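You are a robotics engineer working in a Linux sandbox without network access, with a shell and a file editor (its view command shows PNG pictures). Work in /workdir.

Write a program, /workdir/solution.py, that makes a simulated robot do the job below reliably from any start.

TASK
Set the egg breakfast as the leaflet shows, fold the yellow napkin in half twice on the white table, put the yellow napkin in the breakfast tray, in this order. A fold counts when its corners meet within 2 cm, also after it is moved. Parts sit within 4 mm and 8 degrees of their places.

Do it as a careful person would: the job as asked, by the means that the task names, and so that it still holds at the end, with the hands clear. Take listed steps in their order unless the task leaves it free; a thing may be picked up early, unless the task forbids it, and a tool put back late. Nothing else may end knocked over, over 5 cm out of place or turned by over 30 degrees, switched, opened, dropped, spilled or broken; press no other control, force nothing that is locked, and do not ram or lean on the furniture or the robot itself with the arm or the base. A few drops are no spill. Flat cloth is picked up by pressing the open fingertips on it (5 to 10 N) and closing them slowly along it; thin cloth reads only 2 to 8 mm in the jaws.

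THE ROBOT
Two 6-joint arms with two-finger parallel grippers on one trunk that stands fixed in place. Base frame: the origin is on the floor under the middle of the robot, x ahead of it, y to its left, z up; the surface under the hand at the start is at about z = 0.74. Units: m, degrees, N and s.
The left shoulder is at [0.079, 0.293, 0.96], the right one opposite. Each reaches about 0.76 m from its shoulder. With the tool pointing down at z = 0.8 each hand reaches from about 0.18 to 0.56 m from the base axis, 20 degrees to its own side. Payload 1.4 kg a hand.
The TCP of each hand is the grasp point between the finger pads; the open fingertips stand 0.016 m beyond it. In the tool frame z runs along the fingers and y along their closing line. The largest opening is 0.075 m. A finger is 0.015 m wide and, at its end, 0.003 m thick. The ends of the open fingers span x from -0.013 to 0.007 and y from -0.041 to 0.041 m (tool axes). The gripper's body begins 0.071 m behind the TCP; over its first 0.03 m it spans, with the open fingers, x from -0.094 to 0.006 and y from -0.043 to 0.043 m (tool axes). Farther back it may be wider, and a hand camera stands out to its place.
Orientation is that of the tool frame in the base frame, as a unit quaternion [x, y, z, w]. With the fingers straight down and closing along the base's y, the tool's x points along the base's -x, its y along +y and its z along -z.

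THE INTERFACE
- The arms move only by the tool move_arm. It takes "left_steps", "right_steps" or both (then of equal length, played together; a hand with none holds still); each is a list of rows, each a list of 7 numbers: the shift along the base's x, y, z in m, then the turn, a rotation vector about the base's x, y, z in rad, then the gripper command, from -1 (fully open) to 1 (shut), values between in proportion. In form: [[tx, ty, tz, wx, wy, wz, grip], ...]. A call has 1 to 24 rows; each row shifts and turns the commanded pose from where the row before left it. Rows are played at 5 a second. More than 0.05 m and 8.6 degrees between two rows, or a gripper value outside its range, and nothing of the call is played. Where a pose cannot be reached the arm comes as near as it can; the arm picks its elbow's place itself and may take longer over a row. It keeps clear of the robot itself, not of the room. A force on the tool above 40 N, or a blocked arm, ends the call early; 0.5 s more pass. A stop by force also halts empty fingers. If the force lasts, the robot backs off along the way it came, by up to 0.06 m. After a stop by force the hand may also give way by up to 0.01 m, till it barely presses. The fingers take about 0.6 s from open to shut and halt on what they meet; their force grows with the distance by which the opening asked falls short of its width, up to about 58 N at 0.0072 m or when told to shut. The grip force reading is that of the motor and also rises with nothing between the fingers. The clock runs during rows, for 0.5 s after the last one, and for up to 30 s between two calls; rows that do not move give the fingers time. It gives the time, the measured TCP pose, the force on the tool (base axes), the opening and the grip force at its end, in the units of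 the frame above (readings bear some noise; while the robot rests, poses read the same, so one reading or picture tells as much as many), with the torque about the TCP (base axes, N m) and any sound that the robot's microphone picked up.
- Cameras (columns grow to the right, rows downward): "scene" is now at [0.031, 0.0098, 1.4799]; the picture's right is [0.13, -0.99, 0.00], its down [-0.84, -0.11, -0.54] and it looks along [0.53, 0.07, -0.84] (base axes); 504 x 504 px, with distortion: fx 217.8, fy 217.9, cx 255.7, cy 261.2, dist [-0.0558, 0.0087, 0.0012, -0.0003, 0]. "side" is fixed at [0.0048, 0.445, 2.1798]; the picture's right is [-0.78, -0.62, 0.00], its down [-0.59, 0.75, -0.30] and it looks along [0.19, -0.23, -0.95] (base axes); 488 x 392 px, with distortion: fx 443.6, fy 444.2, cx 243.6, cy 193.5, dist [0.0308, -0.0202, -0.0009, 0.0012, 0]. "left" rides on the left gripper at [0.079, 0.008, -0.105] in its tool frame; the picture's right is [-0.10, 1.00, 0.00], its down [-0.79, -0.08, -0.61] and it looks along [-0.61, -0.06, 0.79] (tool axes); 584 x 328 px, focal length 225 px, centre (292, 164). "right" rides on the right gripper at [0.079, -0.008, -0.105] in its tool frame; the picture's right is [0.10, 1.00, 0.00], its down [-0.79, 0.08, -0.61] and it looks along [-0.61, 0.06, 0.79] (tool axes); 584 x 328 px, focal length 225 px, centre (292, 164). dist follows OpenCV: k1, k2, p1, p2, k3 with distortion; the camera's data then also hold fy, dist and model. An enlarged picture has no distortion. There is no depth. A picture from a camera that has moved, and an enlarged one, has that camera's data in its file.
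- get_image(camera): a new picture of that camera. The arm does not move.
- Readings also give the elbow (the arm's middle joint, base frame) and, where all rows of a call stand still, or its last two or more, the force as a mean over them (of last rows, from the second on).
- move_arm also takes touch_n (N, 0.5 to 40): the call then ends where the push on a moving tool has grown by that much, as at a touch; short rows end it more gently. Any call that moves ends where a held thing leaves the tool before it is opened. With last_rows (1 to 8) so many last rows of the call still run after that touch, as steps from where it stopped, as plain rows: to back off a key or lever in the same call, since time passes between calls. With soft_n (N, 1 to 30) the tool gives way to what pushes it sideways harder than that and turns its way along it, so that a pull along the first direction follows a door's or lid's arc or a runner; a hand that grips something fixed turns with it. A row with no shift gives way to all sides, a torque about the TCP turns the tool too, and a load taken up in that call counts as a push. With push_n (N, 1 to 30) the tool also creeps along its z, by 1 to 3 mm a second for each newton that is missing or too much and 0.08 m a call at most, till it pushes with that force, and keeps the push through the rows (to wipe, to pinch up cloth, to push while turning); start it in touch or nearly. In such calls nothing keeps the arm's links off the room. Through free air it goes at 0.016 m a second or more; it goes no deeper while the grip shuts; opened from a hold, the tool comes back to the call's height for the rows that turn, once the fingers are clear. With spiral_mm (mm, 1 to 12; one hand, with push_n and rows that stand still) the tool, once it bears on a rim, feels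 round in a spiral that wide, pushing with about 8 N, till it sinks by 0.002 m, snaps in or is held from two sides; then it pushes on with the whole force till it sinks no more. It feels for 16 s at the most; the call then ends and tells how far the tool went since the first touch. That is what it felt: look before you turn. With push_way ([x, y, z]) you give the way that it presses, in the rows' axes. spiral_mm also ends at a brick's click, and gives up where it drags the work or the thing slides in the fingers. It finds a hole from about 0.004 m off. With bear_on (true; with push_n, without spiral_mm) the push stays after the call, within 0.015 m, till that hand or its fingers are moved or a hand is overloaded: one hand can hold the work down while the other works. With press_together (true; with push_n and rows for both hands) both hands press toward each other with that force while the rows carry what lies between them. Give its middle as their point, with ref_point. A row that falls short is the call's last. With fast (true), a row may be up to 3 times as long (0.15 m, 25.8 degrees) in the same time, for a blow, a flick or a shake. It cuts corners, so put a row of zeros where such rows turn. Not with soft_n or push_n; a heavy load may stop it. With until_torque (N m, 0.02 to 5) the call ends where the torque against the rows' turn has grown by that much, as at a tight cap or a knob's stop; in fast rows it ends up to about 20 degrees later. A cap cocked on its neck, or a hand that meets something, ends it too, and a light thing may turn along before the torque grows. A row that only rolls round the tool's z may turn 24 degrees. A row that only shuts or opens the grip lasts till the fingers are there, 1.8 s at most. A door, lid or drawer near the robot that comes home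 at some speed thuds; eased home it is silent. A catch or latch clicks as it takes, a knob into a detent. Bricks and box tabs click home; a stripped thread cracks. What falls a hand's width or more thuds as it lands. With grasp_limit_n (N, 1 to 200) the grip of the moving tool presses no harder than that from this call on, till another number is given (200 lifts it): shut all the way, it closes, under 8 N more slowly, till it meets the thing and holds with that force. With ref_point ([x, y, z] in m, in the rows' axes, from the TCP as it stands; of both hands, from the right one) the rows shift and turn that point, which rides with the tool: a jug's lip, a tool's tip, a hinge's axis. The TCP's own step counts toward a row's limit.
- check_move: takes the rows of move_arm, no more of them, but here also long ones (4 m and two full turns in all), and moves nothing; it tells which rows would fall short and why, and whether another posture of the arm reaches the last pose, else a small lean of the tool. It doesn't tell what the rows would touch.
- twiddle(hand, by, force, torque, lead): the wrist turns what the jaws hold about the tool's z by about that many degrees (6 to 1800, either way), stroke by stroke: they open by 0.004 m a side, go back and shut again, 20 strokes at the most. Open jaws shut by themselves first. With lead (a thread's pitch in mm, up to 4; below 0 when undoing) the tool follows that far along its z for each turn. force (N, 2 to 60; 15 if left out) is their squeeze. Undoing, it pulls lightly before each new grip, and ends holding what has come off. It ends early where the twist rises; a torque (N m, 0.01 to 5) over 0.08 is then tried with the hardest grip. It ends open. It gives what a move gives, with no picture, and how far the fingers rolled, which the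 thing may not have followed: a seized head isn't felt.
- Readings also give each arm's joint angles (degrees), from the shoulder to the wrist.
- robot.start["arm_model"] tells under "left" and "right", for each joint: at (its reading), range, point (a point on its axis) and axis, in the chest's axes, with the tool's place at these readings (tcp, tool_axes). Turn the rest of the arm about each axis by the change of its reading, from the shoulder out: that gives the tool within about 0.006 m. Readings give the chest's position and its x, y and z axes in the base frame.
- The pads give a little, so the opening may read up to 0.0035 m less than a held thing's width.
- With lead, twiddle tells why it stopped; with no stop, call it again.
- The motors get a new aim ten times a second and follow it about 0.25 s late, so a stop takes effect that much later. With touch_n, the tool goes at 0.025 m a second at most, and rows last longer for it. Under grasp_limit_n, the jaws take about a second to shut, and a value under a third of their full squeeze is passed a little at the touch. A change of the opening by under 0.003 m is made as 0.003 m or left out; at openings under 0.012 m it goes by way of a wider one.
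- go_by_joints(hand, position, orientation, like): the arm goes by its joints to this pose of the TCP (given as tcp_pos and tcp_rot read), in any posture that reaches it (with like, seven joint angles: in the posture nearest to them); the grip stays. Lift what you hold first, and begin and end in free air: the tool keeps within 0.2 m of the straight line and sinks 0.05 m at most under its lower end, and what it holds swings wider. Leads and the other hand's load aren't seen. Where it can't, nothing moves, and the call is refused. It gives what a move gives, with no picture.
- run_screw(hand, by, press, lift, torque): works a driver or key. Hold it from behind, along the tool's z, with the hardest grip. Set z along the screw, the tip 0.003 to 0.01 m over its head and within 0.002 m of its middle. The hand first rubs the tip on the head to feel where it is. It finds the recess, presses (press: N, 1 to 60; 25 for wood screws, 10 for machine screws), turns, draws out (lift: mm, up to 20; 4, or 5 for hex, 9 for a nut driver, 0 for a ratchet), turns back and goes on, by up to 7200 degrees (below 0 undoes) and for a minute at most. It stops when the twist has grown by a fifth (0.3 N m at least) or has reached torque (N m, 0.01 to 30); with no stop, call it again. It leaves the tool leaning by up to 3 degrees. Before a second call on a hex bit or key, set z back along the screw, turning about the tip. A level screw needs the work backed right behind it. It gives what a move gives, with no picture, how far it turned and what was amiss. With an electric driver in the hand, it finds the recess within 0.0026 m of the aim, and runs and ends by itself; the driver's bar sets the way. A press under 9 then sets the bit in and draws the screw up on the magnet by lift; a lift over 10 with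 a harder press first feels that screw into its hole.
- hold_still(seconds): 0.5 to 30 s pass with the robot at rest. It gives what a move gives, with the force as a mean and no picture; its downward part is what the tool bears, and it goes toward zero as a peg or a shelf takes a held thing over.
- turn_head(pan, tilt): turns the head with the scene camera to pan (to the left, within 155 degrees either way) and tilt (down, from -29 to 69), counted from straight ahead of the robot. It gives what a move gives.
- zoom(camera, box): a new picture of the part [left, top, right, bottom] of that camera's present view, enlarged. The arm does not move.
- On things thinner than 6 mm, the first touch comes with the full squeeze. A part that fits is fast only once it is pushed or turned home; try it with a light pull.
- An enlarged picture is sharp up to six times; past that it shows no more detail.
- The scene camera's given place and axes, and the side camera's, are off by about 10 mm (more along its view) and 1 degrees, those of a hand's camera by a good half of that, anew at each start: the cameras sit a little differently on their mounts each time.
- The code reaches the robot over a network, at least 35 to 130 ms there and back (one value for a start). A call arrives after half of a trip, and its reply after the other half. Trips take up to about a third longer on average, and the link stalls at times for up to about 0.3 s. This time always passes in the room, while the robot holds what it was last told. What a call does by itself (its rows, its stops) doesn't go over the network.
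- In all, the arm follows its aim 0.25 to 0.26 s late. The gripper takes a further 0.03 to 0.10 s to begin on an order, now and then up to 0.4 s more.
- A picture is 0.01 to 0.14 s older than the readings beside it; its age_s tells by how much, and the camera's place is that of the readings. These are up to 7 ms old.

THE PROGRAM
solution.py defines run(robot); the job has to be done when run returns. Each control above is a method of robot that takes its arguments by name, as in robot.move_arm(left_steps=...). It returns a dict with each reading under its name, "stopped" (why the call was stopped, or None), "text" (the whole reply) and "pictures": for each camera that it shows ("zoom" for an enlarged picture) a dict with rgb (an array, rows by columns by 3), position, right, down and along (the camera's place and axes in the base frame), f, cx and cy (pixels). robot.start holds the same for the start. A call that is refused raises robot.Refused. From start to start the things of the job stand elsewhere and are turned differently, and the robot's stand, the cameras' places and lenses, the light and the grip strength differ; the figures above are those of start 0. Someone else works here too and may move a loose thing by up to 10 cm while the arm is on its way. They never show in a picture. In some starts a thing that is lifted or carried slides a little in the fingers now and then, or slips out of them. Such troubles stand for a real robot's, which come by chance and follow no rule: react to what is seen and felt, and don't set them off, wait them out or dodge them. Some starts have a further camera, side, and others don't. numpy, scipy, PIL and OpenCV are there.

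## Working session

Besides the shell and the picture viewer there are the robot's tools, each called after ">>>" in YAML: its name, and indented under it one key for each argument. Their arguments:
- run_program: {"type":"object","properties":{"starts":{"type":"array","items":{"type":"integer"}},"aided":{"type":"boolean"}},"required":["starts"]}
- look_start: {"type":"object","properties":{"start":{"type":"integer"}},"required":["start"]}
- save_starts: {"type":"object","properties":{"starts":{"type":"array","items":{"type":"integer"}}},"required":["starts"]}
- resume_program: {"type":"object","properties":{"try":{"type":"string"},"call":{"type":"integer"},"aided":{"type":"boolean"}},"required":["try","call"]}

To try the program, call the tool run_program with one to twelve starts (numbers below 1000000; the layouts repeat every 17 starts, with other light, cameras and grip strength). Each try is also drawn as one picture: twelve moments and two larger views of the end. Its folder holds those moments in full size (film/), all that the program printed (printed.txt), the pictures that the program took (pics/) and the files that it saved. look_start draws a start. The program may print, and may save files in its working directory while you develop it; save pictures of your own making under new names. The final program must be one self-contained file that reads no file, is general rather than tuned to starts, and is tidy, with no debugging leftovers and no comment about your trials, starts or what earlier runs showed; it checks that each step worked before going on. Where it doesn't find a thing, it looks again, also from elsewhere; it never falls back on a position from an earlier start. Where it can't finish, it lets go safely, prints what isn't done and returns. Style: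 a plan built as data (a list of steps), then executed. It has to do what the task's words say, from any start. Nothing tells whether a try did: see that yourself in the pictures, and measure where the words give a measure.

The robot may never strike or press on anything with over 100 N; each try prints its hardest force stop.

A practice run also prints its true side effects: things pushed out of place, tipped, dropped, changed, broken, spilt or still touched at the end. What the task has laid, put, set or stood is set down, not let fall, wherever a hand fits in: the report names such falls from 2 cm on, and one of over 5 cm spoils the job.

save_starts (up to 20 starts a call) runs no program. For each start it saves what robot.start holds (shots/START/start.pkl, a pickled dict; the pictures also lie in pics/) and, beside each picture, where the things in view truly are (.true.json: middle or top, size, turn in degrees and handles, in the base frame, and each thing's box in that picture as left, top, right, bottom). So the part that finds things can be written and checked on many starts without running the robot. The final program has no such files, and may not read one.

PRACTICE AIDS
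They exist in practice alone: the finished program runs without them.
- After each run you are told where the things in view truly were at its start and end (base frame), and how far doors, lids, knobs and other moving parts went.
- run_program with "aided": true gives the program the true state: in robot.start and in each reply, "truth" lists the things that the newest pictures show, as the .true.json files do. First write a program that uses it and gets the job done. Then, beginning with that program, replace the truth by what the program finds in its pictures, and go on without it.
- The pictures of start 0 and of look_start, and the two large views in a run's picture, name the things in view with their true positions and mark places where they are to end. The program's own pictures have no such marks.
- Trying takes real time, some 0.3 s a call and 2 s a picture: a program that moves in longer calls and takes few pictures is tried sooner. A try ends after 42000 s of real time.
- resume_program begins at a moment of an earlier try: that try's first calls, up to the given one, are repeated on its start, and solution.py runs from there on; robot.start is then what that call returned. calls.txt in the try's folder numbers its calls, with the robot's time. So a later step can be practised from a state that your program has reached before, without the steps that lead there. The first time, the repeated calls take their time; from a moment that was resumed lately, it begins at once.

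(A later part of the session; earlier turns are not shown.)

```bash
cd /workdir && cat src/p8*.py
```

```text
# ---------------------------------------------------------------- setting the parts

class Part(Thing):
    """A thing to be set, with the grip force that it bears and its seat.

    It is `placed` while it rests in the seat, and `sits` if it does so properly.  `home` is a flat spot that it has left.
    """

    def __init__(self, name, shape, squeeze, seat):
        super().__init__(shape, None)
        self.name, self.squeeze, self.seat = name, squeeze, seat
        self.doubt, self.home, self.placed, self.sits, self.mistakes = None, None, False, False, []


class Seat:
    """A place in the tray's frame, which covers a part up to the height `hidden`, and the route into it.

    The soft arm cannot hit a snug ring or a slot, so the part's low edge is dipped in and drawn against the wall.
    Each stage of a route has its number of rows, the part's lean towards that wall (degrees), how far the part stays
    back from it and above the seat (mm), the pull towards the wall and the push down (N).
    """
    RING = [(0, 8, 6, 13, 0, 0), (4, 8, 6, 2, 0, 0), (3, 8, 0, 2, 0, 0.5), (2, 8, 0, 2, 1.8, 0.5), (6, 0, 0, 0, 1.8, 0.5),
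            (2, 0, 0, 0, 1, 1.5)]
    BOWL = [(0, 0, 0, 11, 0, 0), (5, 0, 0, 0, 0, 0), (2, 0, 0, 0, 0, 2)]
    SLOT = [(0, 0, 4, 14, 0, 0), (5, 0, 4, 2, 0, 0), (4, 0, -1, 1, 0.6, 0.2), (2, 0, -1, 1, 1.2, 0.5), (2, 0, 0, 0, 0.8, 1.2)]

    def __init__(self, T, route, hidden=-1.0):
        self.pose, self.route, self.hidden = T, route, hidden


def hover(T):
    """The pose from which the hand looks at a thing, and goes straight to its grip at T."""
    return shifted(T, 25 * MM * Z - 35 * MM * T[:3, 2])


def tilts_by(angles, ways=6):
    """Rotation vectors that tip a thing by some angles to all sides, and the one that doesn't."""
    return np.array([0 * X] + [angle * DEG * level(2 * np.pi * k / ways) for angle in angles for k in range(ways)])


def apparent(shift, ray):
    """The length of a shift, with its part along a camera's ray counting less, as that is seen less well."""
    return norm(shift - 0.6 * (shift @ unit(ray)) * unit(ray))


class Setter:
    """Finds the parts, and sets them in the tray with the right hand."""

    def __init__(self, cell, parts):
        self.cell, self.body, self.belief, self.arm = cell, cell.body, cell.belief, cell.body.right
        self.parts, self.views = parts, []
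        self.origin = self.anchor = None
        cell.things += parts

    # ---- seeing from afar

    def veiled(self, picture, part=None):
        """The picture without what covers a part or, with no part, without the parts that don't sit in the tray."""
        picture = picture.copy()
        for other in self.parts:
            if other.pose is not None and other is not part:
                if not other.sits if part is None else (norm(other.middle - picture.eye) < norm(part.middle - picture.eye) and
                                                        norm(other.middle[:2] - part.middle[:2]) > 0.015):
                    picture.block(other.surface, 1.5 * MM * picture.scale(other.middle))
        return picture

    def see_tray(self, arm, pictures, within):
        """Learns from pictures of the tray and of what sits in it, and corrects their poses by it."""
        load = [(Sunk(part.shape, part.seat.hidden), part.seat.pose) for part in self.parts if part.sits]
        fit = self.belief.see_tray(arm, [self.veiled(picture) for picture in pictures], within, load)
        if fit:
            for picture in pictures:
                picture.pose = self.belief.tray @ inv(fit.pose) @ picture.pose
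            for part in self.parts:
                part.pose = self.belief.tray @ part.seat.pose if part.sits else part.pose
        return fit

    def overview(self):
        """The head's picture of the tray, with the arms out of the way."""
        self.withdraw()
        self.cell.park(*self.body.arms)
        self.belief.loosen_tray(3 * MM)
        for _ in range(2):
            picture = self.cell.tray_picture(self.belief.tray)
            if self.see_tray(None, [picture], 12 * MM):
                return picture
            self.cell.find_tray()
        raise Trouble('the tray is not where it was')

    def survey(self):
        """Finds the tray and the loose parts anew, and looks farther afield for those not found."""
        tray, self.views = self.overview(), []
        for part in self.parts:
            part.pose, part.placed = part.pose if part.sits else None, part.sits
        for pictures in self.outlooks(tray):
            self.views += pictures
            if self.search(pictures):
                break

    def outlooks(self, tray):
        """Sets of pictures: the tray and the place to its right, the rest of the table, then views from the hand."""
        x, y = self.belief.tray[:2, 3]
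        yield [tray, self.belief.look(None, box(x - 0.19, x + 0.2, y - 0.53, y - 0.11, TABLE, TABLE + 0.05))]
        yield [self.belief.look(None, box(0.2, 0.75, y + side, y + side + 0.45)) for side in (-0.85, -0.3, 0.08)]
        for turn in (-25, 0, 30):
            R = pointing(turn * DEG, 35 * DEG)
            self.cell.travel({self.arm: pose(self.arm.base * [1, 1, 0] + 0.42 * level(turn * DEG) + (SAFE + 0.06) * Z, R)})
            yield [self.belief.look(self.arm)]

    def view_of(self, part):
        """The picture from afar that shows a part best."""
        return max(self.views, key=lambda p: p.shows(p.project(part.surface)).mean() ** 4 * p.scale(part.middle))

    def search(self, pictures):
        """Looks all over the pictures for the parts that are lost, clearest first.  Tells whether all are found."""
        lost, finds = [part for part in self.parts if part.pose is None], []
        nearest = self.belief.tray[0, 3] - TRAY.HALF[1] - 0.06
        for picture in pictures:
            white = self.cell.white if picture is self.views[0] else picture.white()
            for shape in {part.shape for part in lost}:
                alike = [part for part in lost if part.shape is shape]
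                fits = [appraise(picture, white, shape, self.belief.tray @ part.seat.pose, spread(3 * MM, 8 * DEG)) for part in alike]
                for fit in fits + scan(picture, white, shape, nearest):
                    middle = apply(fit.pose, shape.middle)
                    mistakes = sum(norm(middle - place) < 0.025 for part in alike for place in part.mistakes)
                    finds.append((fit.score * 0.7 ** mistakes, middle, fit.pose, alike))
        for score, middle, T, alike in sorted(finds, key=first, reverse=True):
            part = next((part for part in alike if part.pose is None), None)
            if part and score > 0.28 and all(other.pose is None or other.distance(middle) > 4 * MM for other in self.parts):
                part.pose, part.doubt = T, None
        return all(part.pose is not None for part in lost)

    # ---- seeing from the hand

    def close_up(self, points, margin):
        """An enlarged picture from the hand that holds the points with a margin."""
        return self.belief.look(self.arm, lattice(points[::5], box(*[-margin, margin] * 3)))

    def inspect(self, part):
        """Finds a part that was seen from afar again, in the stance that both cameras bear out."""
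        picture = self.veiled(self.close_up(part.surface, 22 * MM), part)
        scene, shape, middle = self.view_of(part), part.shape, part.middle
        guesses = [part.pose] + [held_at(middle, T[:3, :3], shape.middle) for T in shape.stances() if shape is not SPOON]
        afar = [Fit(shape, [scene], T, resting_doubt(shape, T, 5 * MM), 4 * MM, middle) for T in guesses]
        afar = afar[:2] + sorted(afar[2:], key=lambda fit: -fit.support)[:4 if isinstance(shape, Egg) else 2]
        wide = spread(np.array([8, 8, 5]) * MM, 0.5 * DEG)
        near = [seek(picture, shape, fit.pose, fit.covariance + wide, middle, 26 * MM) for fit in afar]
        scores = [0.5 * a.support + b.support - (a.strain + b.strain) / 300 + 0.06 * upright(b.pose) for a, b in zip(afar, near)]
        fit = near[int(np.argmax(scores))]
        if fit.support < 0.35 or fit.count < 25:
            part.mistakes.append(middle)
            raise Trouble(f'the {part.name} is not where it was seen')
        part.pose, part.doubt = fit.pose, fit.covariance

    def follow(self, part):
        """Fits a resting part anew, after the hand has moved."""
        shape = Sunk(part.shape, part.seat.hidden) if part.placed else part.shape
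        picture = self.veiled(self.close_up(part.surface, 14 * MM), part)
        across = unit(np.cross(part.middle - picture.eye, Z))
        ways = across, unit(np.cross(across, part.middle - picture.eye))
        fit = likelier(lambda reach: seek(picture, shape, part.pose, part.doubt + spread(reach / 2, 0.4 * DEG),
                                          part.middle, reach, ways), 5 * MM, 16 * MM)
        if fit.support < 0.3:
            raise Trouble(f'the {part.name} is not where it should be')
        part.pose, part.doubt = fit.pose, fit.covariance

    def seat_view(self, part):
        """A close-up of a part and its seat's surroundings, and the correction that the tray gives to its pose."""
        floor = box(-0.022, 0.022, -0.022, 0.022) + self.site(part) * [1, 1, 0]
        whole, picture = self.belief.look(self.arm), self.close_up(np.vstack([part.surface, floor.repeat(5, 0)]), 12 * MM)
        before = picture.pose
        for within in (10 * MM, 30 * MM):
            if self.see_tray(self.arm, [whole, picture], within):
                return self.veiled(picture, part), picture.pose @ inv(before)
            self.belief.loosen_tray(5 * MM)
        raise Trouble('the tray is not where it was')

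    def sight(self, part):
        """Sees how the part lies in the fingers, where it may have slid, and where that puts it over the tray."""
        arm, shape = self.arm, part.shape
        if not self.holds(part):
            raise Trouble(f'the {part.name} has slipped out')
        tool, part.pose = arm.pose, arm.pose @ arm.load.pose
        picture, correction = self.seat_view(part)
        tool = correction @ tool
        pad, axis = apply(tool, 9 * MM * Z), tool[:3, 1]
        across = unit(np.cross(axis, pad - picture.eye))
        frame = np.c_[across, axis, np.cross(across, axis)]

        def fitted(slid):
            doubt = spread(np.array([1.5, 0.6, 1]) * MM, 0.6 * DEG, frame)
            if not slid:
                return Fit(shape, [picture], tool @ self.anchor, doubt, 4 * MM, pad)
            swing = 0 if isinstance(shape, Egg) else 7 * DEG
            doubt = doubt + spread(np.array([3, 0, 1.5]) * MM, [DEG, swing, DEG], frame) + spread(shape.width / 6 * Z, 0)
            turns = np.unique(np.arange(-2, 3) * 1.7 * swing)[:, None] * axis
            return seek(picture, shape, tool @ self.anchor, doubt, pad, 0.4 * shape.width + 2 * MM, frame.T[::2], turns)

        fit = likelier(fitted, False, True)
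        if fit.support < 0.2:
            raise Trouble(f'the {part.name} does not show in the fingers')
        arm.load.pose, part.pose = inv(tool) @ fit.pose, fit.pose
        if norm(fit.x * [1, 1, 1, 0.04, 0.04, 0.04]) > 3.5 * MM:
            self.anchor = arm.load.pose

    def check(self, part):
        """Sees how a part has come to rest in its seat: from the hand and, unless a ring holds it, from the head."""
        part.pose, part.placed = self.belief.tray @ part.seat.pose, True
        pictures, tray = [self.seat_view(part)[0]], self.belief.tray
        if part.seat.route is not Seat.RING:
            pictures.append(self.veiled(self.overview(), part))
            pictures[0].pose = self.belief.tray @ inv(tray) @ pictures[0].pose
        part.sits = self.judge(part, pictures) < (0.72 if part.seat.route is Seat.BOWL else 0.88)

    def judge(self, part, pictures):
        """Fits a part in its seat, and tells how much of the leeway of 4 mm and 8 degrees it takes up."""
        shape, seat, T = part.shape, part.seat, self.belief.tray @ part.seat.pose
        doubt, pivot, turns = spread(np.array([2.5, 2.5, 2]) * MM, np.array([8, 2, 3]) * DEG, T), shape.middle, tilts_by([])
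        if seat.route is Seat.BOWL:
            doubt, pivot, turns = spread(0.6 * MM, 15 * DEG), shape.BALL, tilts_by([11, 23, 36])
        elif seat.route is Seat.RING:
            doubt, turns = spread(2 * MM, 4 * DEG), tilts_by([11])
        seen, pivot = Sunk(shape, seat.hidden), apply(T, pivot)
        fits = [seek(picture, seen, T, doubt, pivot, 3 * np.sqrt(doubt[0, 0]), turns=turns) for picture in pictures]
        fit = max((Fit(seen, pictures, T, doubt, 3 * MM, pivot, fit.x) for fit in fits), key=lambda fit: fit.support)
        if fit.support < 0.3:
            raise Trouble(f'the {part.name} has not stayed where it was put')
        part.pose, part.doubt = fit.pose, fit.covariance
        shift = max(apparent(part.middle - apply(T, shape.middle), part.middle - picture.eye) for picture in pictures)
        return max(shift / (4 * MM), norm(between(part.pose[:3, shape.AXIS], T[:3, shape.AXIS])) / (8 * DEG))

    def holds(self, part):
        return -5 * MM < self.arm.gap - part.shape.width < 3 * MM

    # ---- planning

    def site(self, part):
        return (self.belief.tray @ part.seat.pose)[:3, 3]

    def opening(self, part):
        return part.shape.width + 14 * MM

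    def wall(self, part, place):
        """The way to the wall that guides a part: a ring's near side, or the slot's side towards the tray's bed."""
        return -self.belief.tray[:3, 1] if part.seat.route is Seat.SLOT else unit((self.arm.base - place) * [1, 1, 0])

    def staged(self, part, place, stage):
        """The motion that takes a part from a place to a stage of its route there, and the force at that stage."""
        _, lean, back, height, pull, push = stage
        way = self.wall(part, place)
        x = np.r_[(height * Z - back * way) * MM, lean * DEG * np.cross(Z, way)]
        return nudge(x, place + 0.4 * part.shape.width * way), pull * way - push * Z

    def rating(self, part, U, place, seating, bound=np.inf):
        """The cost of the tool's pose U for a part at a place, where it may be about to be seated."""
        arm = self.arm
        if U[2, 2] > -0.3 or arm.margin(U) < 1.5 * DEG:
            return np.inf
        poses = [U, hover(U)] + ([self.staged(part, place, part.seat.route[1])[0] @ U] if seating else [])
        margin, q = min(map(arm.margin, poses + [shifted(U, 0.03 * Z)])), arm.inverse(U)
        cost = (max(0, 12 * DEG - margin) / (4 * DEG)) ** 2 + (max(0, 22 * MM - arm.slack(U)) / (5 * MM)) ** 2
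        cost += (q[4] / (40 * DEG)) ** 2 + (q[5] / (70 * DEG)) ** 2
        if margin < 1.5 * DEG or cost > bound:
            return np.inf
        cups = [other for other in self.parts if other.shape is CUP and other.sits and norm(other.middle[:2] - place[:2]) < 0.022]
        centres, radii = arm.spheres(U, part.shape.width)
        room = min([self.cell.clearance(arm, P, self.opening(part), [part] + cups, part.shape is SPOON, loaded=False)
                    for P in poses + [blend(U, poses[1], 0.3)]] + [arm.guard(P) - 5 * MM for P in poses] +
                   [3 * (cup.distance(centres) - radii).min() for cup in cups])
        return cost + (max(0, 9 * MM - room) / (2.5 * MM)) ** 2 + 20 * max(0, -room / MM) if room > -4 * MM else np.inf

    def reach(self, part, hold, turns, seating):
        """The cost and the best pose of the tool that has this hold on a part in one of some poses."""
        best = np.inf, None
        for T, cost in turns:
            if cost < best[0]:
                cost += self.rating(part, T @ hold, T[:3, 3], seating, best[0] - cost)
                best = min(best, (cost, T @ hold), key=first)
        return best

    def seatings(self, part):
        return part.shape.turns(self.belief.tray @ part.seat.pose, part.seat.route is not Seat.RING)

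    def ways(self, part, turns, seating=False, only=None):
        """For each hold, what reach gives, with the hold's own cost shared between picking and placing."""
        ways = []
        for k, (hold, own) in enumerate(part.shape.holds()):
            cost, U = self.reach(part, hold, turns, seating) if only is None or only[k][1] is not None else (np.inf, None)
            ways.append((cost + own / 2, U, seating))
        return ways

    def stops(self, part):
        """Poses in which a part can be left for a while on a free, flat spot: upright ones first."""
        base, shape = self.arm.base, part.shape
        bed = lattice([-0.045 * X, 0.045 * X], [-0.04 * Y, 0.04 * Y]) + TRAY.BED
        spots = [spot for spot in [*apply(self.belief.tray, bed), *(other.home for other in self.parts if other.home is not None)]
                 if all(other is part or other.pose is None or other.distance(spot + 0.02 * Z) > 0.04 for other in self.parts)]
        spots = sorted(spots, key=lambda spot: abs(norm((spot - base)[:2]) - 0.35))[:3]
        standing = [pose(spot) for spot in spots if shape in (CUP, SALT, PEPPER)]
        return standing + [shifted(shape.lying(heading(spot - base) + turn * DEG), spot) for turn in (0, -50, 50, -95, 95) for spot in spots]

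    def plan(self, part, direct):
        """The tool's poses for picking and placing a part, and whether that is in its seat.

        A part that can't be brought to its seat in one grip is first put down elsewhere, turned a better way.
        """
        def cheapest(picks, ends):
            return min(((a[0] + b[0], a[1]) + b[1:] for a, b in zip(picks, ends)), key=first)

        picks, ends = self.ways(part, part.shape.turns(part.pose, False)), direct
        for stop in self.stops(part):
            if cheapest(picks, ends)[0] < 45:
                break
            later = 15 + cheapest(self.ways(part, part.shape.turns(stop, False), only=ends), ends)[0]
            if later < cheapest(picks, ends)[0]:
                places = self.ways(part, part.shape.turns(stop, True))
                ends = [min(end, (cost + later, U, False), key=first) for end, (cost, U, _) in zip(ends, places)]
        if cheapest(picks, ends)[0] == np.inf:
            raise Trouble(f'there is no way to grip the {part.name}')
        return cheapest(picks, ends)[1:]

    # ---- doing

    def pick(self, part):
        """Takes a part, and returns the tool's pose for placing it and whether that is in its seat."""
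        arm, body, direct = self.arm, self.body, self.ways(part, self.seatings(part), True)
        grip, *end = self.plan(part, direct)
        for k in range(3):
            above = hover(grip)
            if norm(arm.target[:3, 3] - above[:3, 3]) > 0.025 or norm(rotvec(above @ inv(arm.target))) > 25 * DEG:
                self.withdraw()
                self.cell.travel({arm: self.raised(above, 0.03)}, {arm: self.opening(part)})
                body.move({arm: arm.line(above, 0.09)}, rest=1)
            elif k:
                break
            (self.inspect if part.doubt is None else self.follow)(part)
            grip, *end = self.plan(part, direct)
        spot = apply(inv(grip) @ part.pose, part.shape.waist)
        path = arm.line(hover(grip), 0.08) + arm.line(blend(grip, hover(grip), 0.2), 0.07, hover(grip))
        body.move({arm: path}, {arm: [self.opening(part)]}, rest=1)
        for k in range(4):
            self.follow(part)
            grip = held_at(apply(part.pose, part.shape.waist), self.square(part, grip), spot)
            if k == 3 or norm(grip[:3, 3] - arm.pose[:3, 3]) < (1.8 + 0.6 * k) * MM:
                break
            body.adjust(arm, grip, free=part.shape is not SPOON)
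        held, self.origin = inv(arm.pose) @ part.pose, (arm.pose, part.surface[:, 2].min())
        body.grip(arm, 0, 2, grasp_limit_n=part.squeeze)
        if not self.holds(part):
            raise Trouble(f'the {part.name} is not in the fingers')
        self.anchor = shifted(held, -apply(held, part.shape.waist)[1] * Y)
        if part.home is None and part.seat.route is Seat.RING and upright(part.pose):
            part.home = part.pose[:3, 3]
        arm.load, part.placed = Thing(part.shape, self.anchor), False
        return end

    def square(self, part, T):
        """The tool's rotation, corrected so that the closing line lies across the part's axis."""
        axis = part.pose[:3, part.shape.AXIS]
        return rot(between(T[:3, 1], unit(T[:3, 1] - (T[:3, 1] @ axis) * axis))) @ T[:3, :3]

    def raised(self, T, by):
        """A pose that much higher, drawn back as far as it takes to stay in reach."""
        back = unit((self.arm.base - T[:3, 3]) * [1, 1, 0])
        options = [shifted(T, by * Z + step * back) for step in np.arange(0, 0.05, 0.01)]
        return next((U for U in options if self.arm.margin(U) > 2 * DEG), T)

    def withdraw(self):
        """Lifts the hand clear of the things if it is down among them."""
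        arm = self.arm
        if arm.target[2, 3] < SAFE - 0.03:
            self.body.move({arm: arm.line(self.raised(arm.target, SAFE - 0.02 - arm.target[2, 3]), 0.1)})

    def carry(self, part, T):
        """Carries the part to the tool pose T, no higher than it takes to pass all else."""
        arm, routes = self.arm, []
        for height in (0.04, 0.06, 0.085, 0.11):
            lifts = [max(TABLE + height - apply(U, arm.load.surface)[:, 2].min(), least)
                     for U, least in ((arm.target, 0.025), (T, 0.008))]
            start, end = self.raised(arm.target, lifts[0]), self.raised(T, lifts[1])
            swing = arm.sweep(end, 0.14, start=start)
            room = min(min(self.cell.clearance(arm, U, part.shape.width, [part], litter=0.02), arm.guard(U)) for U in swing)
            routes.append((min(room, 12 * MM), arm.line(start, 0.07) + swing + arm.line(T, 0.08, end)))
            if room > 12 * MM:
                break
        self.body.move({arm: max(routes, key=first)[1]}, rest=1)

    def seated(self, part, aim):
        """The tool's pose that takes the part from where it was just seen to an aim."""
        shift, turn = part.shape.miss(part.pose, self.belief.tray @ aim)
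        return nudge(np.r_[shift, turn], apply(part.pose, part.shape.waist * (part.shape is SPOON))) @ self.arm.pose

    def bring(self, part, T):
        """Carries the part over its seat, where the tool is to have the pose T, and returns the part's aim."""
        goal, _ = min(self.seatings(part), key=lambda way: norm(part.shape.miss(T @ self.arm.load.pose, way[0])[1]) / DEG + way[1] / 10)
        aim = inv(self.belief.tray) @ goal
        self.carry(part, shifted(self.staged(part, self.site(part), part.seat.route[0])[0] @ T, 11 * MM * Z))
        self.sight(part)
        return aim

    def insert(self, part, aim, bias):
        """Lines the part up while the hand's camera watches it and the seat, then takes it along the seat's route.

        The route is shifted towards the guiding wall by the bias.  Returns how far the part has stayed above the aim.
        """
        arm, route, site = self.arm, part.seat.route, self.site(part)
        start, _ = self.staged(part, site, route[0])
        for k in range(4):
            self.body.adjust(arm, start @ self.seated(part, aim))
            self.sight(part)
            miss = motion(start @ self.seated(part, aim) @ inv(arm.pose), part.pose[:3, 3])
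            if norm(miss[:3] * [1, 1, 0.5]) < (3 + 0.5 * k) * MM and norm(miss[3:]) < 3 * DEG:
                break
        home, path, pushes = shifted(self.seated(part, aim), bias * self.wall(part, site)), [arm.pose], [np.zeros(3)]
        for stage in route[1:]:
            (offset, push), shares = self.staged(part, self.site(part), stage), np.arange(1, stage[0] + 1) / stage[0]
            path += [blend(path[-1], offset @ home, share) for share in shares]
            pushes += [pushes[-1] + share * (push - pushes[-1]) for share in shares]
        arm.goal, seen = arm.q, inv(arm.pose) @ part.pose
        self.body.move({arm: path[1:]}, pushes=pushes[1:], free=False)
        self.belief.loosen_tray(1.5 * MM)
        return -part.shape.miss(arm.pose @ seen, self.belief.tray @ aim)[0][2]

    def place(self, part, T):
        """Puts the part in its seat, lets go and looks at the result."""
        arm, aim = self.arm, self.bring(part, T)
        if self.rating(part, self.seated(part, aim), self.site(part), True) == np.inf:
            _, T = self.reach(part, inv(arm.load.pose), self.seatings(part), True)
            if T is None:
                raise Trouble(f'the {part.name} lies badly in the fingers')
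            aim = self.bring(part, T)
        for k, bias in enumerate((0, -2.5 * MM, 2.5 * MM, -MM)):
            if self.insert(part, aim, bias) < (2.6 + 0.5 * k) * MM:
                self.let_go()
                return self.check(part)
            self.body.adjust(arm, shifted(arm.pose, 20 * MM * Z), free=False)
            self.sight(part)
        raise Trouble(f'the {part.name} does not go into its place')

    def lay(self, part, T):
        """Puts the part down on a flat spot, with the tool at T."""
        self.carry(part, shifted(T, 12 * MM * Z))
        self.body.adjust(self.arm, T, speed=0.02, free=False)
        self.let_go()
        part.pose = None

    def let_go(self):
        """Eases off the arm, opens the fingers and draws back."""
        arm = self.arm
        arm.goal, arm.way = arm.q, np.zeros(6)
        self.body.move({arm: [arm.pose] * 4}, {arm: np.linspace(arm.gap, arm.gap + 11 * MM, 5)[[0, 1, 2, 4]]}, free=False)
        arm.load, arm.goal = None, arm.q
        up = shifted(arm.pose, 0.012 * Z)
        away = hover(arm.pose) if arm.margin(hover(arm.pose)) > 0 else self.raised(up, 0.02)
        self.body.move({arm: arm.line(up, 0.04) + arm.line(away, 0.07, up)}, rest=1, free=False)

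    def give_up(self, part):
        """Frees the hand after a trouble: what it still holds is put back where it was taken."""
        with suppress(Trouble):
            if self.arm.load and self.holds(part):
                T, floor = self.origin
                self.lay(part, shifted(T, (floor - apply(T, self.arm.load.surface)[:, 2].min()) * Z))
        if self.arm.opening == 0:
            self.let_go()
        part.pose, part.placed, part.sits = None, False, False

    def attempt(self, part):
        """Brings a part one grip nearer to its seat."""
        if part.pose is None:
            self.survey()
        if part.pose is None:
            raise Trouble(f'the {part.name} is not to be seen')
        T, seating = self.pick(part)
        (self.place if seating else self.lay)(part, T)

    def set(self, part):
        """Brings a part into its seat, whatever way it lies."""
        for _ in range(9):
            try:
                self.attempt(part)
            except Trouble:
                self.give_up(part)
            if part.sits:
                return
        raise Trouble(f'the {part.name} is not in its place')

    def review(self):
        """Looks from the head whether the parts still sit; the eggs stand for their cups."""
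        picture = self.overview()
        for part in self.parts:
            if part.sits and part.shape is not CUP:
                try:
                    part.sits = self.judge(part, [self.veiled(picture, part)]) < 1
                except Trouble:
                    self.give_up(part)
```

```bash
cd /workdir && cat src/x_parts.py src/e23.py; cat tmp/lp.sh; for s in 102 103 104 105 107 108 110 111 112 115 116 118; do echo == $s; grep -E "TROUBLE|RESULT|END" runs/027_start$s/log.txt | cut -c1-170; done
```

```text
def ring(k): return Seat(pose([TRAY.RINGS[k][0],TRAY.RING_Y,6*MM]),Seat.RING,7*MM)
def bowl(k): return Seat(pose([TRAY.RINGS[k][0],TRAY.RING_Y,32.3*MM]),Seat.BOWL,19*MM)
def job(egg=14):
    return [Part('egg cup',CUP,30,ring(0)),Part('egg cup',CUP,30,ring(3)),Part('salt shaker',SALT,30,ring(1)),Part('pepper shaker',PEPPER,30,ring(2)),
      Part('brown boiled egg',BROWN_EGG,egg,bowl(0)),Part('white boiled egg',WHITE_EGG,egg,bowl(3)),Part('wooden egg spoon',SPOON,25,Seat(pose([0,.0788,.016]),Seat.SLOT))]
def nearest_truth(robot,part):
    return min(robot.truth[part.name],key=lambda t:norm(np.array(t['centre'])-part.middle))
def tilt_of(T): return np.arccos(np.clip(T[2,2],-1,1))/DEG
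def versus(robot,c,part):
    """estimate and truth in the tray frame"""
    if part.pose is None: return 'none'
    t=nearest_truth(robot,part); tr=apply(inv(true_pose(robot.truth['breakfast tray'][0])),t['centre']); es=apply(inv(c.belief.tray),part.middle)
    return f"err{mm(es-tr).tolist()} tilt {tilt_of(part.pose):.0f}/{t['tilt']}"
def in_seat(robot,part):
    goal=apply(true_pose(robot.truth['breakfast tray'][0])@part.seat.pose,part.shape.middle); t=min(robot.truth[part.name],key=lambda t:norm(np.array(t['centre'])-goal))
    return mm((np.array(t['centre'])-goal)@true_pose(robot.truth['breakfast tray'][0])[:3,:3]).tolist(),t['tilt'],round(wrap((t['yaw']-robot.truth['breakfast tray'][0]['yaw'])*DEG)/DEG)
def spy(robot,c,S):
    robot.data=[]; look=c.belief.look; R=c.body.right; S.fits=[]; S.label=''
    def keep(*k):
        p=look(*k); robot.data.append(dict(call=len(robot.log)-1,label=S.label,camera=p.pose,tool=R.pose,gap=R.gap,tray=c.belief.tray,parts=[(q.name,q.pose,q.placed) for q in S.parts],truth=dict(robot.truth),hand=bool(k) and k[0] is not None,load0=R.load and R.load.pose,anchor=S.anchor,
          arms={a.side:(a.pose,a.gap) for a in c.body.arms},side=k[0].side if k and k[0] is not None else 'scene')); return p
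    c.belief.look=keep; g=globals(); lk=g['likelier']
    def lk1(f,a,b):
        def f1(x): r=f(x); S.fits.append(r); return r
        S.fits=[]; r=lk(f1,a,b); S.fits=S.fits[-2:] if len(S.fits)<=2 else [S.fits[0],S.fits[-1]]; return r
    seek0=g['seek']
    def seek1(*a,**k):
        f=seek0(*a,**k)
        if S.label.startswith(('inspect','check')): S.fits.append(f)
        return f
    g['seek']=seek1; g['likelier']=lk1; see=c.belief.see_tray
    def see1(*a): S.trayfit=see(*a); return S.trayfit
    c.belief.see_tray=see1
    def wrap_(name):
        f=getattr(S,name)
        def h(part,*a,**k):
            S.fits=[]; S.trayfit=None; S.label=name+' '+part.name; n=len(robot.data)
            try: return f(part,*a,**k)
            finally:
                if len(robot.data)>n: robot.data[-1].update(result=part.pose,load=R.load and R.load.pose,part=part.name,fit=S.fits[-1].pose if S.fits else None,traypose=S.trayfit and S.trayfit.pose,after=c.belief.tray)
                more=''
                if name=='sight' and part.pose is not None and R.load:
                    sh,tu=part.shape.miss(part.pose,c.belief.tray@part.seat.pose); more=f'off{mm(-sh@c.belief.tray[:3,:3]).tolist()} {norm(tu)/DEG:.0f}d held{mm(apply(R.load.pose,part.shape.waist)).tolist()} true{in_seat(robot,part)[0]}'
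                if name=='follow' and part.pose is not None: more=f'tool{mm(apply(inv(R.pose),apply(part.pose,part.shape.waist))).tolist()}'
                robot.say(' ',name,[round(x.support,2) for x in S.fits],'T%.2f'%S.trayfit.support if S.trayfit else '',versus(robot,c,part),more)
        setattr(S,name,h)
    for n in ('inspect','follow','sight','check'): wrap_(n)
    def note(name):
        f=getattr(S,name)
        def h(part,*a,**k):
            if name=='attempt':
                if time.time()-robot.t0>getattr(robot.__dict__.get('cap'),'real',1e9): raise KeyboardInterrupt
                robot.say('==',part.name)
            try: r=f(part,*a,**k)
            except Trouble as e:
                if name in ('attempt',): robot.say('TROUBLE',e,in_seat(robot,part))
                raise
            if name=='pick': robot.say('picked gap',mm(R.gap),'tilt',round(tilt_of(R.pose@pose(rotation=rot(np.pi*X)))),'q',(R.q/DEG).round().astype(int).tolist(),'place q',(R.joints(r[0])/DEG).round().astype(int).tolist(),'' if r[1] else 'VIA')
            elif name=='attempt': robot.say('RESULT',part.name,part.sits,*in_seat(robot,part),'tray',robot.truth['breakfast tray'][0]['centre'][:2])
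            return r
        setattr(S,name,h)
    for n in ('pick','attempt'): note(n)
    ins=S.insert; jd=S.judge
    def insert(part,aim,bias):
        h=ins(part,aim,bias); robot.say('  insert',mm(bias),'high',mm(h),*in_seat(robot,part)); return h
    def judge(part,pics):
        v=jd(part,pics); robot.say('  judge',part.name[:6],round(v,2),(motion(inv(c.belief.tray@part.seat.pose)@part.pose,part.shape.middle)*[1e3,1e3,1e3,57,57,57]).round(1).tolist(),*in_seat(robot,part)); return v
    S.insert=insert; S.judge=judge
    survey0=S.survey
    def survey():
        S.label='survey'; survey0()
        robot.say('survey',len(S.views),[None if p.pose is None else 'S' if p.sits else (int(1e3*norm(np.array(nearest_truth(robot,p)['centre'])-p.middle)),int(tilt_of(p.pose))) for p in S.parts])
    S.survey=survey
def true_part(t,shape): return held_at(np.array(t['centre']),rot(t['yaw']*DEG*Z)@rot(t['tilt']*DEG*Y),shape.middle)
VIEWS=[(0,10,0,.42),(35,10,-15,.38),(-30,25,10,.34)]
@recorded
def run(robot):
    c=Cell(robot); L,R=c.body.arms; S=Setter(c,job()); spy(robot,c,S); b=c.belief; robot.cap=36*60
    c.park(L,R); c.find_tray(); T=true_pose(robot.truth['breakfast tray'][0]); robot.say('tray',mm(motion(b.tray@inv(T),T[:3,3])))
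    S.survey()
    robot.say('calib',c.calibrate(R,VIEWS),'tray',mm(motion(b.tray@inv(T),T[:3,3])))
    S.survey()
    try:
        for part in S.parts:
            try: S.set(part)
            except Trouble as e: robot.say('FAILED',e)
        S.review()
    except KeyboardInterrupt: pass
    robot.say('END',[in_seat(robot,p)[:2] for p in S.parts])
#!/bin/bash
# lp.sh RUN start from to
awk -v a=$3 -v b=$4 '{n=substr($1,2)+0} n>=a&&n<=b' runs/$1_start$2/log.txt | sed 's/^\[\([0-9]*\) t=\([0-9]*\) r=[0-9]*\]/\1 \2/; s/, /,/g; s/  */ /g' | grep -v "^[0-9]* [0-9]* survey" | cut -c1-${W:-190}
== 102
[36 t=95 r=453] RESULT egg cup True [1.5, 0.3, 0.2] 0 -98 tray [0.46, -0.02]
[56 t=126 r=591] RESULT egg cup True [-0.7, 0.3, 0.2] 0 19 tray [0.458, -0.021]
[76 t=155 r=703] RESULT salt shaker True [0.8, 0.2, 0.7] 0 37 tray [0.453, -0.024]
[98 t=186 r=851] RESULT pepper shaker True [1.0, -0.4, 0.7] 0 37 tray [0.448, -0.025]
[108 t=204 r=916] TROUBLE a move was stopped: stopped in row 6 (right hand): the held thing left the tool; the commanded pose is now the measured one ([425.3, -33.5, -32.
[136 t=257 r=1121] RESULT brown boiled egg True [0.1, -0.0, 0.2] 4 -18 tray [0.448, -0.025]
[157 t=292 r=1244] RESULT white boiled egg True [0.3, 0.5, 0.2] 1 25 tray [0.448, -0.025]
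[183 t=332 r=1397] RESULT wooden egg spoon True [0.3, 0.8, 0.5] 0 0 tray [0.448, -0.025]
[184 t=332 r=1399] END [([1.1, 0.1, 0.2], 0), ([0.3, 0.5, 0.2], 0), ([0.5, -0.0, 0.7], 0), ([1.0, -0.4, 0.7], 0), ([0.1, -0.0, 0.2], 4), ([0.3, 0.5, 0.2], 1), ([0.3, 0.8,
== 103
[35 t=93 r=454] RESULT egg cup True [0.1, -0.6, 0.2] 0 43 tray [0.444, -0.028]
[62 t=126 r=597] RESULT egg cup True [-0.3, 0.0, 0.2] 0 25 tray [0.444, -0.028]
[85 t=157 r=717] RESULT salt shaker True [0.3, -0.6, 0.7] 0 30 tray [0.442, -0.03]
[89 t=164 r=745] TROUBLE the pepper shaker is not where it was seen ([157.5, 17.9, -1.3], 0, 16)
[112 t=208 r=943] RESULT pepper shaker True [1.5, -0.8, 0.7] 0 57 tray [0.44, -0.03]
[136 t=247 r=1099] RESULT brown boiled egg True [2.0, 0.6, -0.8] 1 43 tray [0.44, -0.03]
[157 t=280 r=1220] RESULT white boiled egg True [0.7, -0.9, 0.2] 1 175 tray [0.44, -0.03]
[180 t=317 r=1351] RESULT wooden egg spoon True [1.2, -0.4, 0.5] 0 0 tray [0.44, -0.03]
[181 t=317 r=1354] END [([2.0, 0.6, 0.2], 0), ([0.7, 0.1, 0.2], 0), ([1.3, -0.5, 0.7], 0), ([1.5, -0.8, 0.7], 0), ([2.0, 0.6, -0.8], 1), ([0.7, -0.9, 0.2], 1), ([1.2, -0.
== 104
[35 t=89 r=470] RESULT egg cup True [0.7, 0.3, 0.2] 0 -61 tray [0.52, -0.157]
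[56 t=120 r=595] RESULT egg cup True [1.3, -1.0, 0.2] 0 -115 tray [0.517, -0.156]
[79 t=150 r=761] RESULT salt shaker True [0.8, -0.3, 0.7] 0 45 tray [0.511, -0.159]
[83 t=156 r=785] TROUBLE the pepper shaker is not where it was seen ([213.4, -75.6, -1.3], 0, -7)
[111 t=200 r=996] RESULT pepper shaker True [-0.3, -0.6, 0.7] 0 1 tray [0.507, -0.159]
[135 t=236 r=1139] RESULT brown boiled egg True [0.3, 0.0, 0.2] 1 26 tray [0.507, -0.159]
[159 t=270 r=1255] RESULT white boiled egg True [-1.0, 0.5, 0.2] 1 7 tray [0.507, -0.159]
[197 t=316 r=1476] RESULT wooden egg spoon True [-0.2, -0.5, 1.5] 0 0 tray [0.507, -0.158]
[198 t=316 r=1478] END [([1.3, -0.1, 0.2], 0), ([0.0, 0.4, 0.2], 0), ([0.6, 0.0, 0.7], 0), ([0.7, -0.7, 0.7], 0), ([1.3, -0.1, 0.2], 1), ([0.0, 0.4, 0.2], 1), ([-0.2, -0.
== 105
[19 t=70 r=337] TROUBLE the egg cup is not where it was seen ([272.5, -179.5, -1.8], 0, -8)
[42 t=116 r=525] RESULT egg cup True [0.8, 0.1, 0.2] 0 21 tray [0.502, -0.083]
[63 t=146 r=633] RESULT egg cup True [0.3, -1.2, 0.2] 0 24 tray [0.502, -0.083]
[85 t=176 r=764] RESULT salt shaker True [1.4, 0.1, 0.7] 0 41 tray [0.499, -0.084]
[108 t=209 r=910] RESULT pepper shaker True [0.7, -1.4, 0.7] 0 47 tray [0.499, -0.084]
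[132 t=248 r=1060] RESULT brown boiled egg True [1.8, -0.1, -0.8] 1 -43 tray [0.499, -0.084]
[154 t=281 r=1179] RESULT white boiled egg True [0.4, -0.2, -0.8] 0 1 tray [0.499, -0.084]
[178 t=321 r=1315] RESULT wooden egg spoon True [1.9, -0.3, 0.5] 0 0 tray [0.498, -0.084]
[179 t=321 r=1317] END [([2.0, 0.9, 0.2], 0), ([0.5, 0.7, 0.2], 0), ([1.4, 0.1, 0.7], 0), ([0.8, -0.4, 0.7], 0), ([2.0, 0.9, -0.8], 1), ([0.5, 0.7, -0.8], 0), ([1.9, -0.3
== 107
[41 t=92 r=472] RESULT egg cup True [0.0, -0.8, 0.2] 0 40 tray [0.479, -0.115]
[66 t=123 r=602] RESULT egg cup True [0.0, 1.2, 0.2] 0 8 tray [0.478, -0.115]
[96 t=161 r=780] RESULT salt shaker True [-1.0, 0.2, 0.7] 0 43 tray [0.479, -0.115]
[122 t=195 r=960] RESULT pepper shaker True [-1.0, 1.2, 0.7] 0 58 tray [0.479, -0.115]
[146 t=231 r=1114] RESULT brown boiled egg False [1.0, 0.2, 0.2] 14 171 tray [0.479, -0.115]
[172 t=270 r=1264] RESULT brown boiled egg True [0.0, -0.8, 0.2] 8 -133 tray [0.479, -0.115]
[196 t=304 r=1408] RESULT white boiled egg False [-0.0, -0.8, 0.2] 11 6 tray [0.479, -0.115]
[217 t=335 r=1542] RESULT white boiled egg True [0.0, 0.2, -0.8] 3 6 tray [0.479, -0.115]
[229 t=354 r=1607] TROUBLE the wooden egg spoon does not show in the fingers ([-0.0, -1.8, 25.5], 21, 0)
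[250 t=394 r=1729] TROUBLE the wooden egg spoon does not show in the fingers ([0.0, 1.2, 27.5], 21, 0)
[270 t=431 r=1874] TROUBLE the wooden egg spoon does not show in the fingers ([1.0, 4.2, 27.5], 21, 0)
[290 t=471 r=2010] TROUBLE the wooden egg spoon does not show in the fingers ([2.0, 2.2, 21.5], 70, -2)
[302 t=499 r=2128] TROUBLE the wooden egg spoon is not where it was seen ([237.0, -195.8, -5.5], 86, -3)
[310 t=518 r=2191] TROUBLE the wooden egg spoon is not where it was seen ([237.0, -195.8, -5.5], 86, -3)
[310 t=518 r=2191] END [([0.0, 0.2, 0.2], 0), ([0.0, 1.2, 0.2], 0), ([-1.0, 0.2, 0.7], 0), ([0.0, 1.2, 0.7], 0), ([0.0, -0.8, 0.2], 8), ([0.0, 0.2, -0.8], 3), ([237.0, -1
== 108
[27 t=79 r=357] TROUBLE a move was stopped: stopped in row 6 (right hand): the held thing left the tool; the commanded pose is now the measured one ([310.9, -197.8, -1.8]
[53 t=130 r=560] RESULT egg cup True [0.3, -0.3, 0.2] 0 -148 tray [0.467, -0.162]
[67 t=152 r=622] TROUBLE a move was stopped: stopped in row 8 (right hand): the held thing left the tool; the commanded pose is now the measured one ([-167.7, -0.3, 0.2],
[89 t=208 r=847] RESULT egg cup False [-167.7, -0.3, 0.2] 0 -148 tray [0.467, -0.162]
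[119 t=261 r=1058] RESULT egg cup True [0.3, -1.3, 0.2] 0 -43 tray [0.467, -0.162]
[142 t=290 r=1190] RESULT salt shaker True [1.3, 0.7, 0.7] 0 59 tray [0.463, -0.163]
[152 t=305 r=1234] TROUBLE a move was stopped: stopped in row 6 (right hand): the held thing left the tool; the commanded pose is now the measured one ([213.2, -10.0, -13
[175 t=355 r=1426] RESULT pepper shaker False [-53.8, -234.3, 0.7] 0 -83 tray [0.463, -0.163]
[212 t=412 r=1621] RESULT pepper shaker True [-0.0, -0.8, 0.7] 0 -68 tray [0.458, -0.163]
[245 t=452 r=1755] RESULT brown boiled egg True [0.0, -0.8, 0.2] 2 39 tray [0.458, -0.163]
[277 t=494 r=1902] RESULT white boiled egg True [0.0, 0.2, 0.2] 1 -126 tray [0.458, -0.163]
[340 t=580 r=2262] RESULT wooden egg spoon True [0.0, 1.2, 0.5] 0 0 tray [0.458, -0.163]
[341 t=580 r=2265] END [([0.0, -0.8, 0.2], 0), ([0.0, 1.2, 0.2], 0), ([0.0, 0.2, 0.7], 0), ([-0.0, -0.8, 0.7], 0), ([0.0, -0.8, 0.2], 2), ([0.0, 0.2, 0.2], 1), ([0.0, 1.2
== 110
[43 t=93 r=458] RESULT egg cup True [-0.4, -1.4, 0.2] 0 51 tray [0.488, -0.03]
[57 t=112 r=527] TROUBLE a move was stopped: stopped in row 6 (right hand): the held thing left the tool; the commanded pose is now the measured one ([-168.4, -1.4, 0.2],
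[89 t=164 r=741] RESULT egg cup True [-1.2, 1.3, 0.2] 0 50 tray [0.488, -0.03]
[111 t=193 r=874] RESULT salt shaker True [-0.4, -0.4, 0.7] 0 45 tray [0.485, -0.031]
[131 t=220 r=998] RESULT pepper shaker True [-1.6, 0.9, 0.7] 0 64 tray [0.48, -0.033]
[149 t=251 r=1114] TROUBLE the brown boiled egg lies badly in the fingers ([-2.6, -4.9, 28.2], 22, -96)
[189 t=323 r=1381] RESULT brown boiled egg True [1.5, -0.2, 0.2] 3 -95 tray [0.48, -0.032]
[228 t=368 r=1560] TROUBLE the white boiled egg does not go into its place ([-2.8, 9.2, 28.2], 1, 22)
[259 t=427 r=1758] TROUBLE the white boiled egg has not stayed where it was put ([1.4, 20.5, -19.8], 61, 18)
[261 t=427 r=1779] TROUBLE there is no way to grip the white boiled egg ([1.4, 20.5, -19.8], 61, 18)
[263 t=427 r=1836] TROUBLE there is no way to grip the white boiled egg ([1.4, 20.5, -19.8], 61, 18)
[265 t=427 r=1893] TROUBLE there is no way to grip the white boiled egg ([1.4, 20.5, -19.8], 61, 18)
[267 t=427 r=1938] TROUBLE there is no way to grip the white boiled egg ([1.4, 20.5, -19.8], 61, 18)
[269 t=427 r=1983] TROUBLE there is no way to grip the white boiled egg ([1.4, 20.5, -19.8], 61, 18)
[271 t=427 r=2051] TROUBLE there is no way to grip the white boiled egg ([1.4, 20.5, -19.8], 61, 18)
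[273 t=427 r=2125] TROUBLE there is no way to grip the white boiled egg ([1.4, 20.5, -19.8], 61, 18)
[303 t=580 r=2339] RESULT wooden egg spoon True [3.5, -0.4, 0.5] 0 0 tray [0.48, -0.032]
[304 t=580 r=2342] END [([1.4, 0.8, 0.2], 0), ([-16.6, -22.8, 0.2], 84), ([1.6, -0.2, 0.7], 0), ([-22.8, -21.2, -7.3], 103), ([1.5, -0.2, 0.2], 3), ([1.4, 20.5, -19.8], 6
== 111
[34 t=89 r=418] RESULT egg cup True [-0.7, 0.3, 0.2] 0 44 tray [0.526, -0.123]
[59 t=119 r=552] RESULT egg cup True [-0.6, -0.8, 0.2] 0 -67 tray [0.526, -0.123]
[82 t=148 r=661] RESULT salt shaker True [0.3, -0.6, 0.7] 0 46 tray [0.524, -0.123]
[102 t=177 r=790] RESULT pepper shaker True [1.4, -0.7, 0.7] 0 59 tray [0.522, -0.124]
[126 t=217 r=957] RESULT brown boiled egg True [2.3, 0.4, 0.2] 1 75 tray [0.522, -0.124]
[147 t=250 r=1082] RESULT white boiled egg True [1.4, -0.7, 0.2] 2 118 tray [0.522, -0.124]
[171 t=288 r=1220] RESULT wooden egg spoon True [1.2, 1.3, 0.5] 0 0 tray [0.521, -0.124]
[172 t=288 r=1223] END [([2.2, 1.4, 0.2], 0), ([1.4, -0.7, 0.2], 0), ([1.3, 0.4, 0.7], 0), ([1.3, 0.3, 0.7], 0), ([2.2, 1.4, 0.2], 1), ([1.4, 0.3, 0.2], 2), ([1.2, 1.3, 0
== 112
[40 t=95 r=458] RESULT egg cup True [-2.1, -0.1, 0.2] 0 30 tray [0.524, -0.217]
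[63 t=128 r=577] RESULT egg cup True [0.1, 0.8, 0.2] 0 -109 tray [0.524, -0.217]
[75 t=145 r=638] TROUBLE a move was stopped: stopped in row 8 (right hand): the held thing left the tool; the commanded pose is now the measured one ([214.0, -14.8, -1.3]
[122 t=218 r=1001] RESULT salt shaker False [-2.2, 2.9, 4.7] 28 48 tray [0.524, -0.217]
[171 t=269 r=1237] TROUBLE a move was stopped: stopped in row 10 (right hand): the held thing left the tool; the commanded pose is now the measured one ([38.1, 11.9, -4.3
[181 t=281 r=1306] TROUBLE there is no way to grip the salt shaker ([38.1, 11.9, -4.3], 90, 81)
[183 t=281 r=1390] TROUBLE there is no way to grip the salt shaker ([38.1, 11.9, -4.3], 90, 81)
[185 t=281 r=1475] TROUBLE there is no way to grip the salt shaker ([38.1, 11.9, -4.3], 90, 81)
[187 t=281 r=1551] TROUBLE there is no way to grip the salt shaker ([38.1, 11.9, -4.3], 90, 81)
[189 t=281 r=1623] TROUBLE there is no way to grip the salt shaker ([38.1, 11.9, -4.3], 90, 81)
[191 t=281 r=1717] TROUBLE there is no way to grip the salt shaker ([38.1, 11.9, -4.3], 90, 81)
[271 t=513 r=2290] TROUBLE the pepper shaker does not go into its place ([-4.7, 17.5, 74.6], 5, -7)
[275 t=524 r=2335] END [([-1.4, 0.3, 0.2], 0), ([-0.3, 0.4, 0.2], 0), ([41.3, 16.8, -4.3], 90), ([242.4, -69.2, -1.3], 0), ([464.1, -137.1, -32.8], 0), ([181.5, -181.1, -
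== 115
[35 t=97 r=463] RESULT egg cup True [-1.4, 0.3, 0.2] 0 19 tray [0.409, -0.109]
[57 t=128 r=573] RESULT egg cup True [-1.3, 0.4, 0.2] 0 -138 tray [0.409, -0.109]
[81 t=162 r=715] RESULT salt shaker True [-1.3, 1.3, 0.7] 0 -124 tray [0.409, -0.109]
[101 t=193 r=854] RESULT pepper shaker True [-1.3, 0.4, 0.7] 0 -114 tray [0.408, -0.11]
[126 t=230 r=996] RESULT brown boiled egg True [-0.4, -0.8, -0.8] 1 131 tray [0.408, -0.11]
[147 t=264 r=1125] RESULT white boiled egg True [-1.3, 0.4, -0.8] 1 -118 tray [0.408, -0.11]
[172 t=309 r=1281] RESULT wooden egg spoon True [-1.2, 0.3, 0.5] 0 -1 tray [0.408, -0.11]
[173 t=309 r=1284] END [([-0.4, -0.8, 0.2], 0), ([-1.3, 0.4, 0.2], 0), ([-1.3, 0.3, 0.7], 0), ([-1.3, 0.4, 0.7], 0), ([-0.4, -0.8, -0.8], 1), ([-1.3, 0.4, -0.8], 1), ([-1
== 116
[38 t=90 r=401] RESULT egg cup True [0.7, 1.2, 0.2] 0 -44 tray [0.477, -0.071]
[61 t=122 r=537] RESULT egg cup True [0.7, 0.3, 0.2] 0 95 tray [0.477, -0.071]
[81 t=151 r=639] RESULT salt shaker True [-0.3, 0.2, 0.7] 0 -139 tray [0.477, -0.071]
[105 t=183 r=791] RESULT pepper shaker True [-0.3, 0.3, 0.7] 0 -129 tray [0.476, -0.072]
[146 t=229 r=1028] TROUBLE the brown boiled egg does not go into its place ([3.6, -0.9, 21.2], 1, -65)
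[202 t=303 r=1324] TROUBLE the brown boiled egg does not go into its place ([1.5, -2.8, 21.2], 1, -45)
[257 t=376 r=1605] TROUBLE the brown boiled egg does not go into its place ([4.7, 1.1, 22.2], 1, -37)
[312 t=451 r=1901] TROUBLE the brown boiled egg does not go into its place ([2.6, -1.9, 22.2], 0, -51)
[336 t=501 r=2073] TROUBLE a move was stopped: stopped in row 6 (right hand): the held thing left the tool; the commanded pose is now the measured one ([-132.6, -61.2, -3
[387 t=570 r=2355] TROUBLE the brown boiled egg does not go into its place ([2.6, -1.9, 23.2], 1, 50)
[392 t=584 r=2412] END [([0.6, -0.8, 0.2], 0), ([-0.3, 0.4, 0.2], 0), ([-0.3, 0.2, 0.7], 0), ([-0.3, 0.3, 0.7], 0), ([-130.5, -59.3, -35.8], 90), ([-466.1, -72.4, -32.8],
== 118
[40 t=94 r=457] RESULT egg cup True [0.3, -0.6, 0.2] 0 -83 tray [0.494, -0.243]
[60 t=124 r=570] RESULT egg cup True [-0.6, 0.2, 0.2] 0 -150 tray [0.493, -0.242]
[82 t=154 r=706] RESULT salt shaker True [0.3, 0.3, 0.7] 0 48 tray [0.492, -0.242]
[103 t=185 r=855] RESULT pepper shaker True [-0.6, -0.8, 0.7] 0 72 tray [0.491, -0.243]
[129 t=223 r=1011] RESULT brown boiled egg True [0.3, -0.6, 0.2] 1 36 tray [0.491, -0.243]
[158 t=260 r=1164] TROUBLE the white boiled egg has not stayed where it was put ([-0.6, -0.8, 0.2], 1, 18)
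[181 t=297 r=1290] RESULT white boiled egg False [0.3, 1.2, 0.2] 1 17 tray [0.491, -0.243]
[207 t=329 r=1431] RESULT white boiled egg True [0.4, -0.8, 0.2] 6 23 tray [0.491, -0.243]
[246 t=379 r=1609] RESULT wooden egg spoon True [1.3, -0.7, 0.5] 0 0 tray [0.491, -0.242]
[247 t=379 r=1612] END [([1.3, -0.6, 0.2], 0), ([1.4, 0.3, 0.2], 0), ([0.3, 0.3, 0.7], 0), ([0.4, -0.8, 0.7], 0), ([1.3, -0.6, 0.2], 1), ([1.4, -0.7, 0.2], 6), ([1.3, -0.
```

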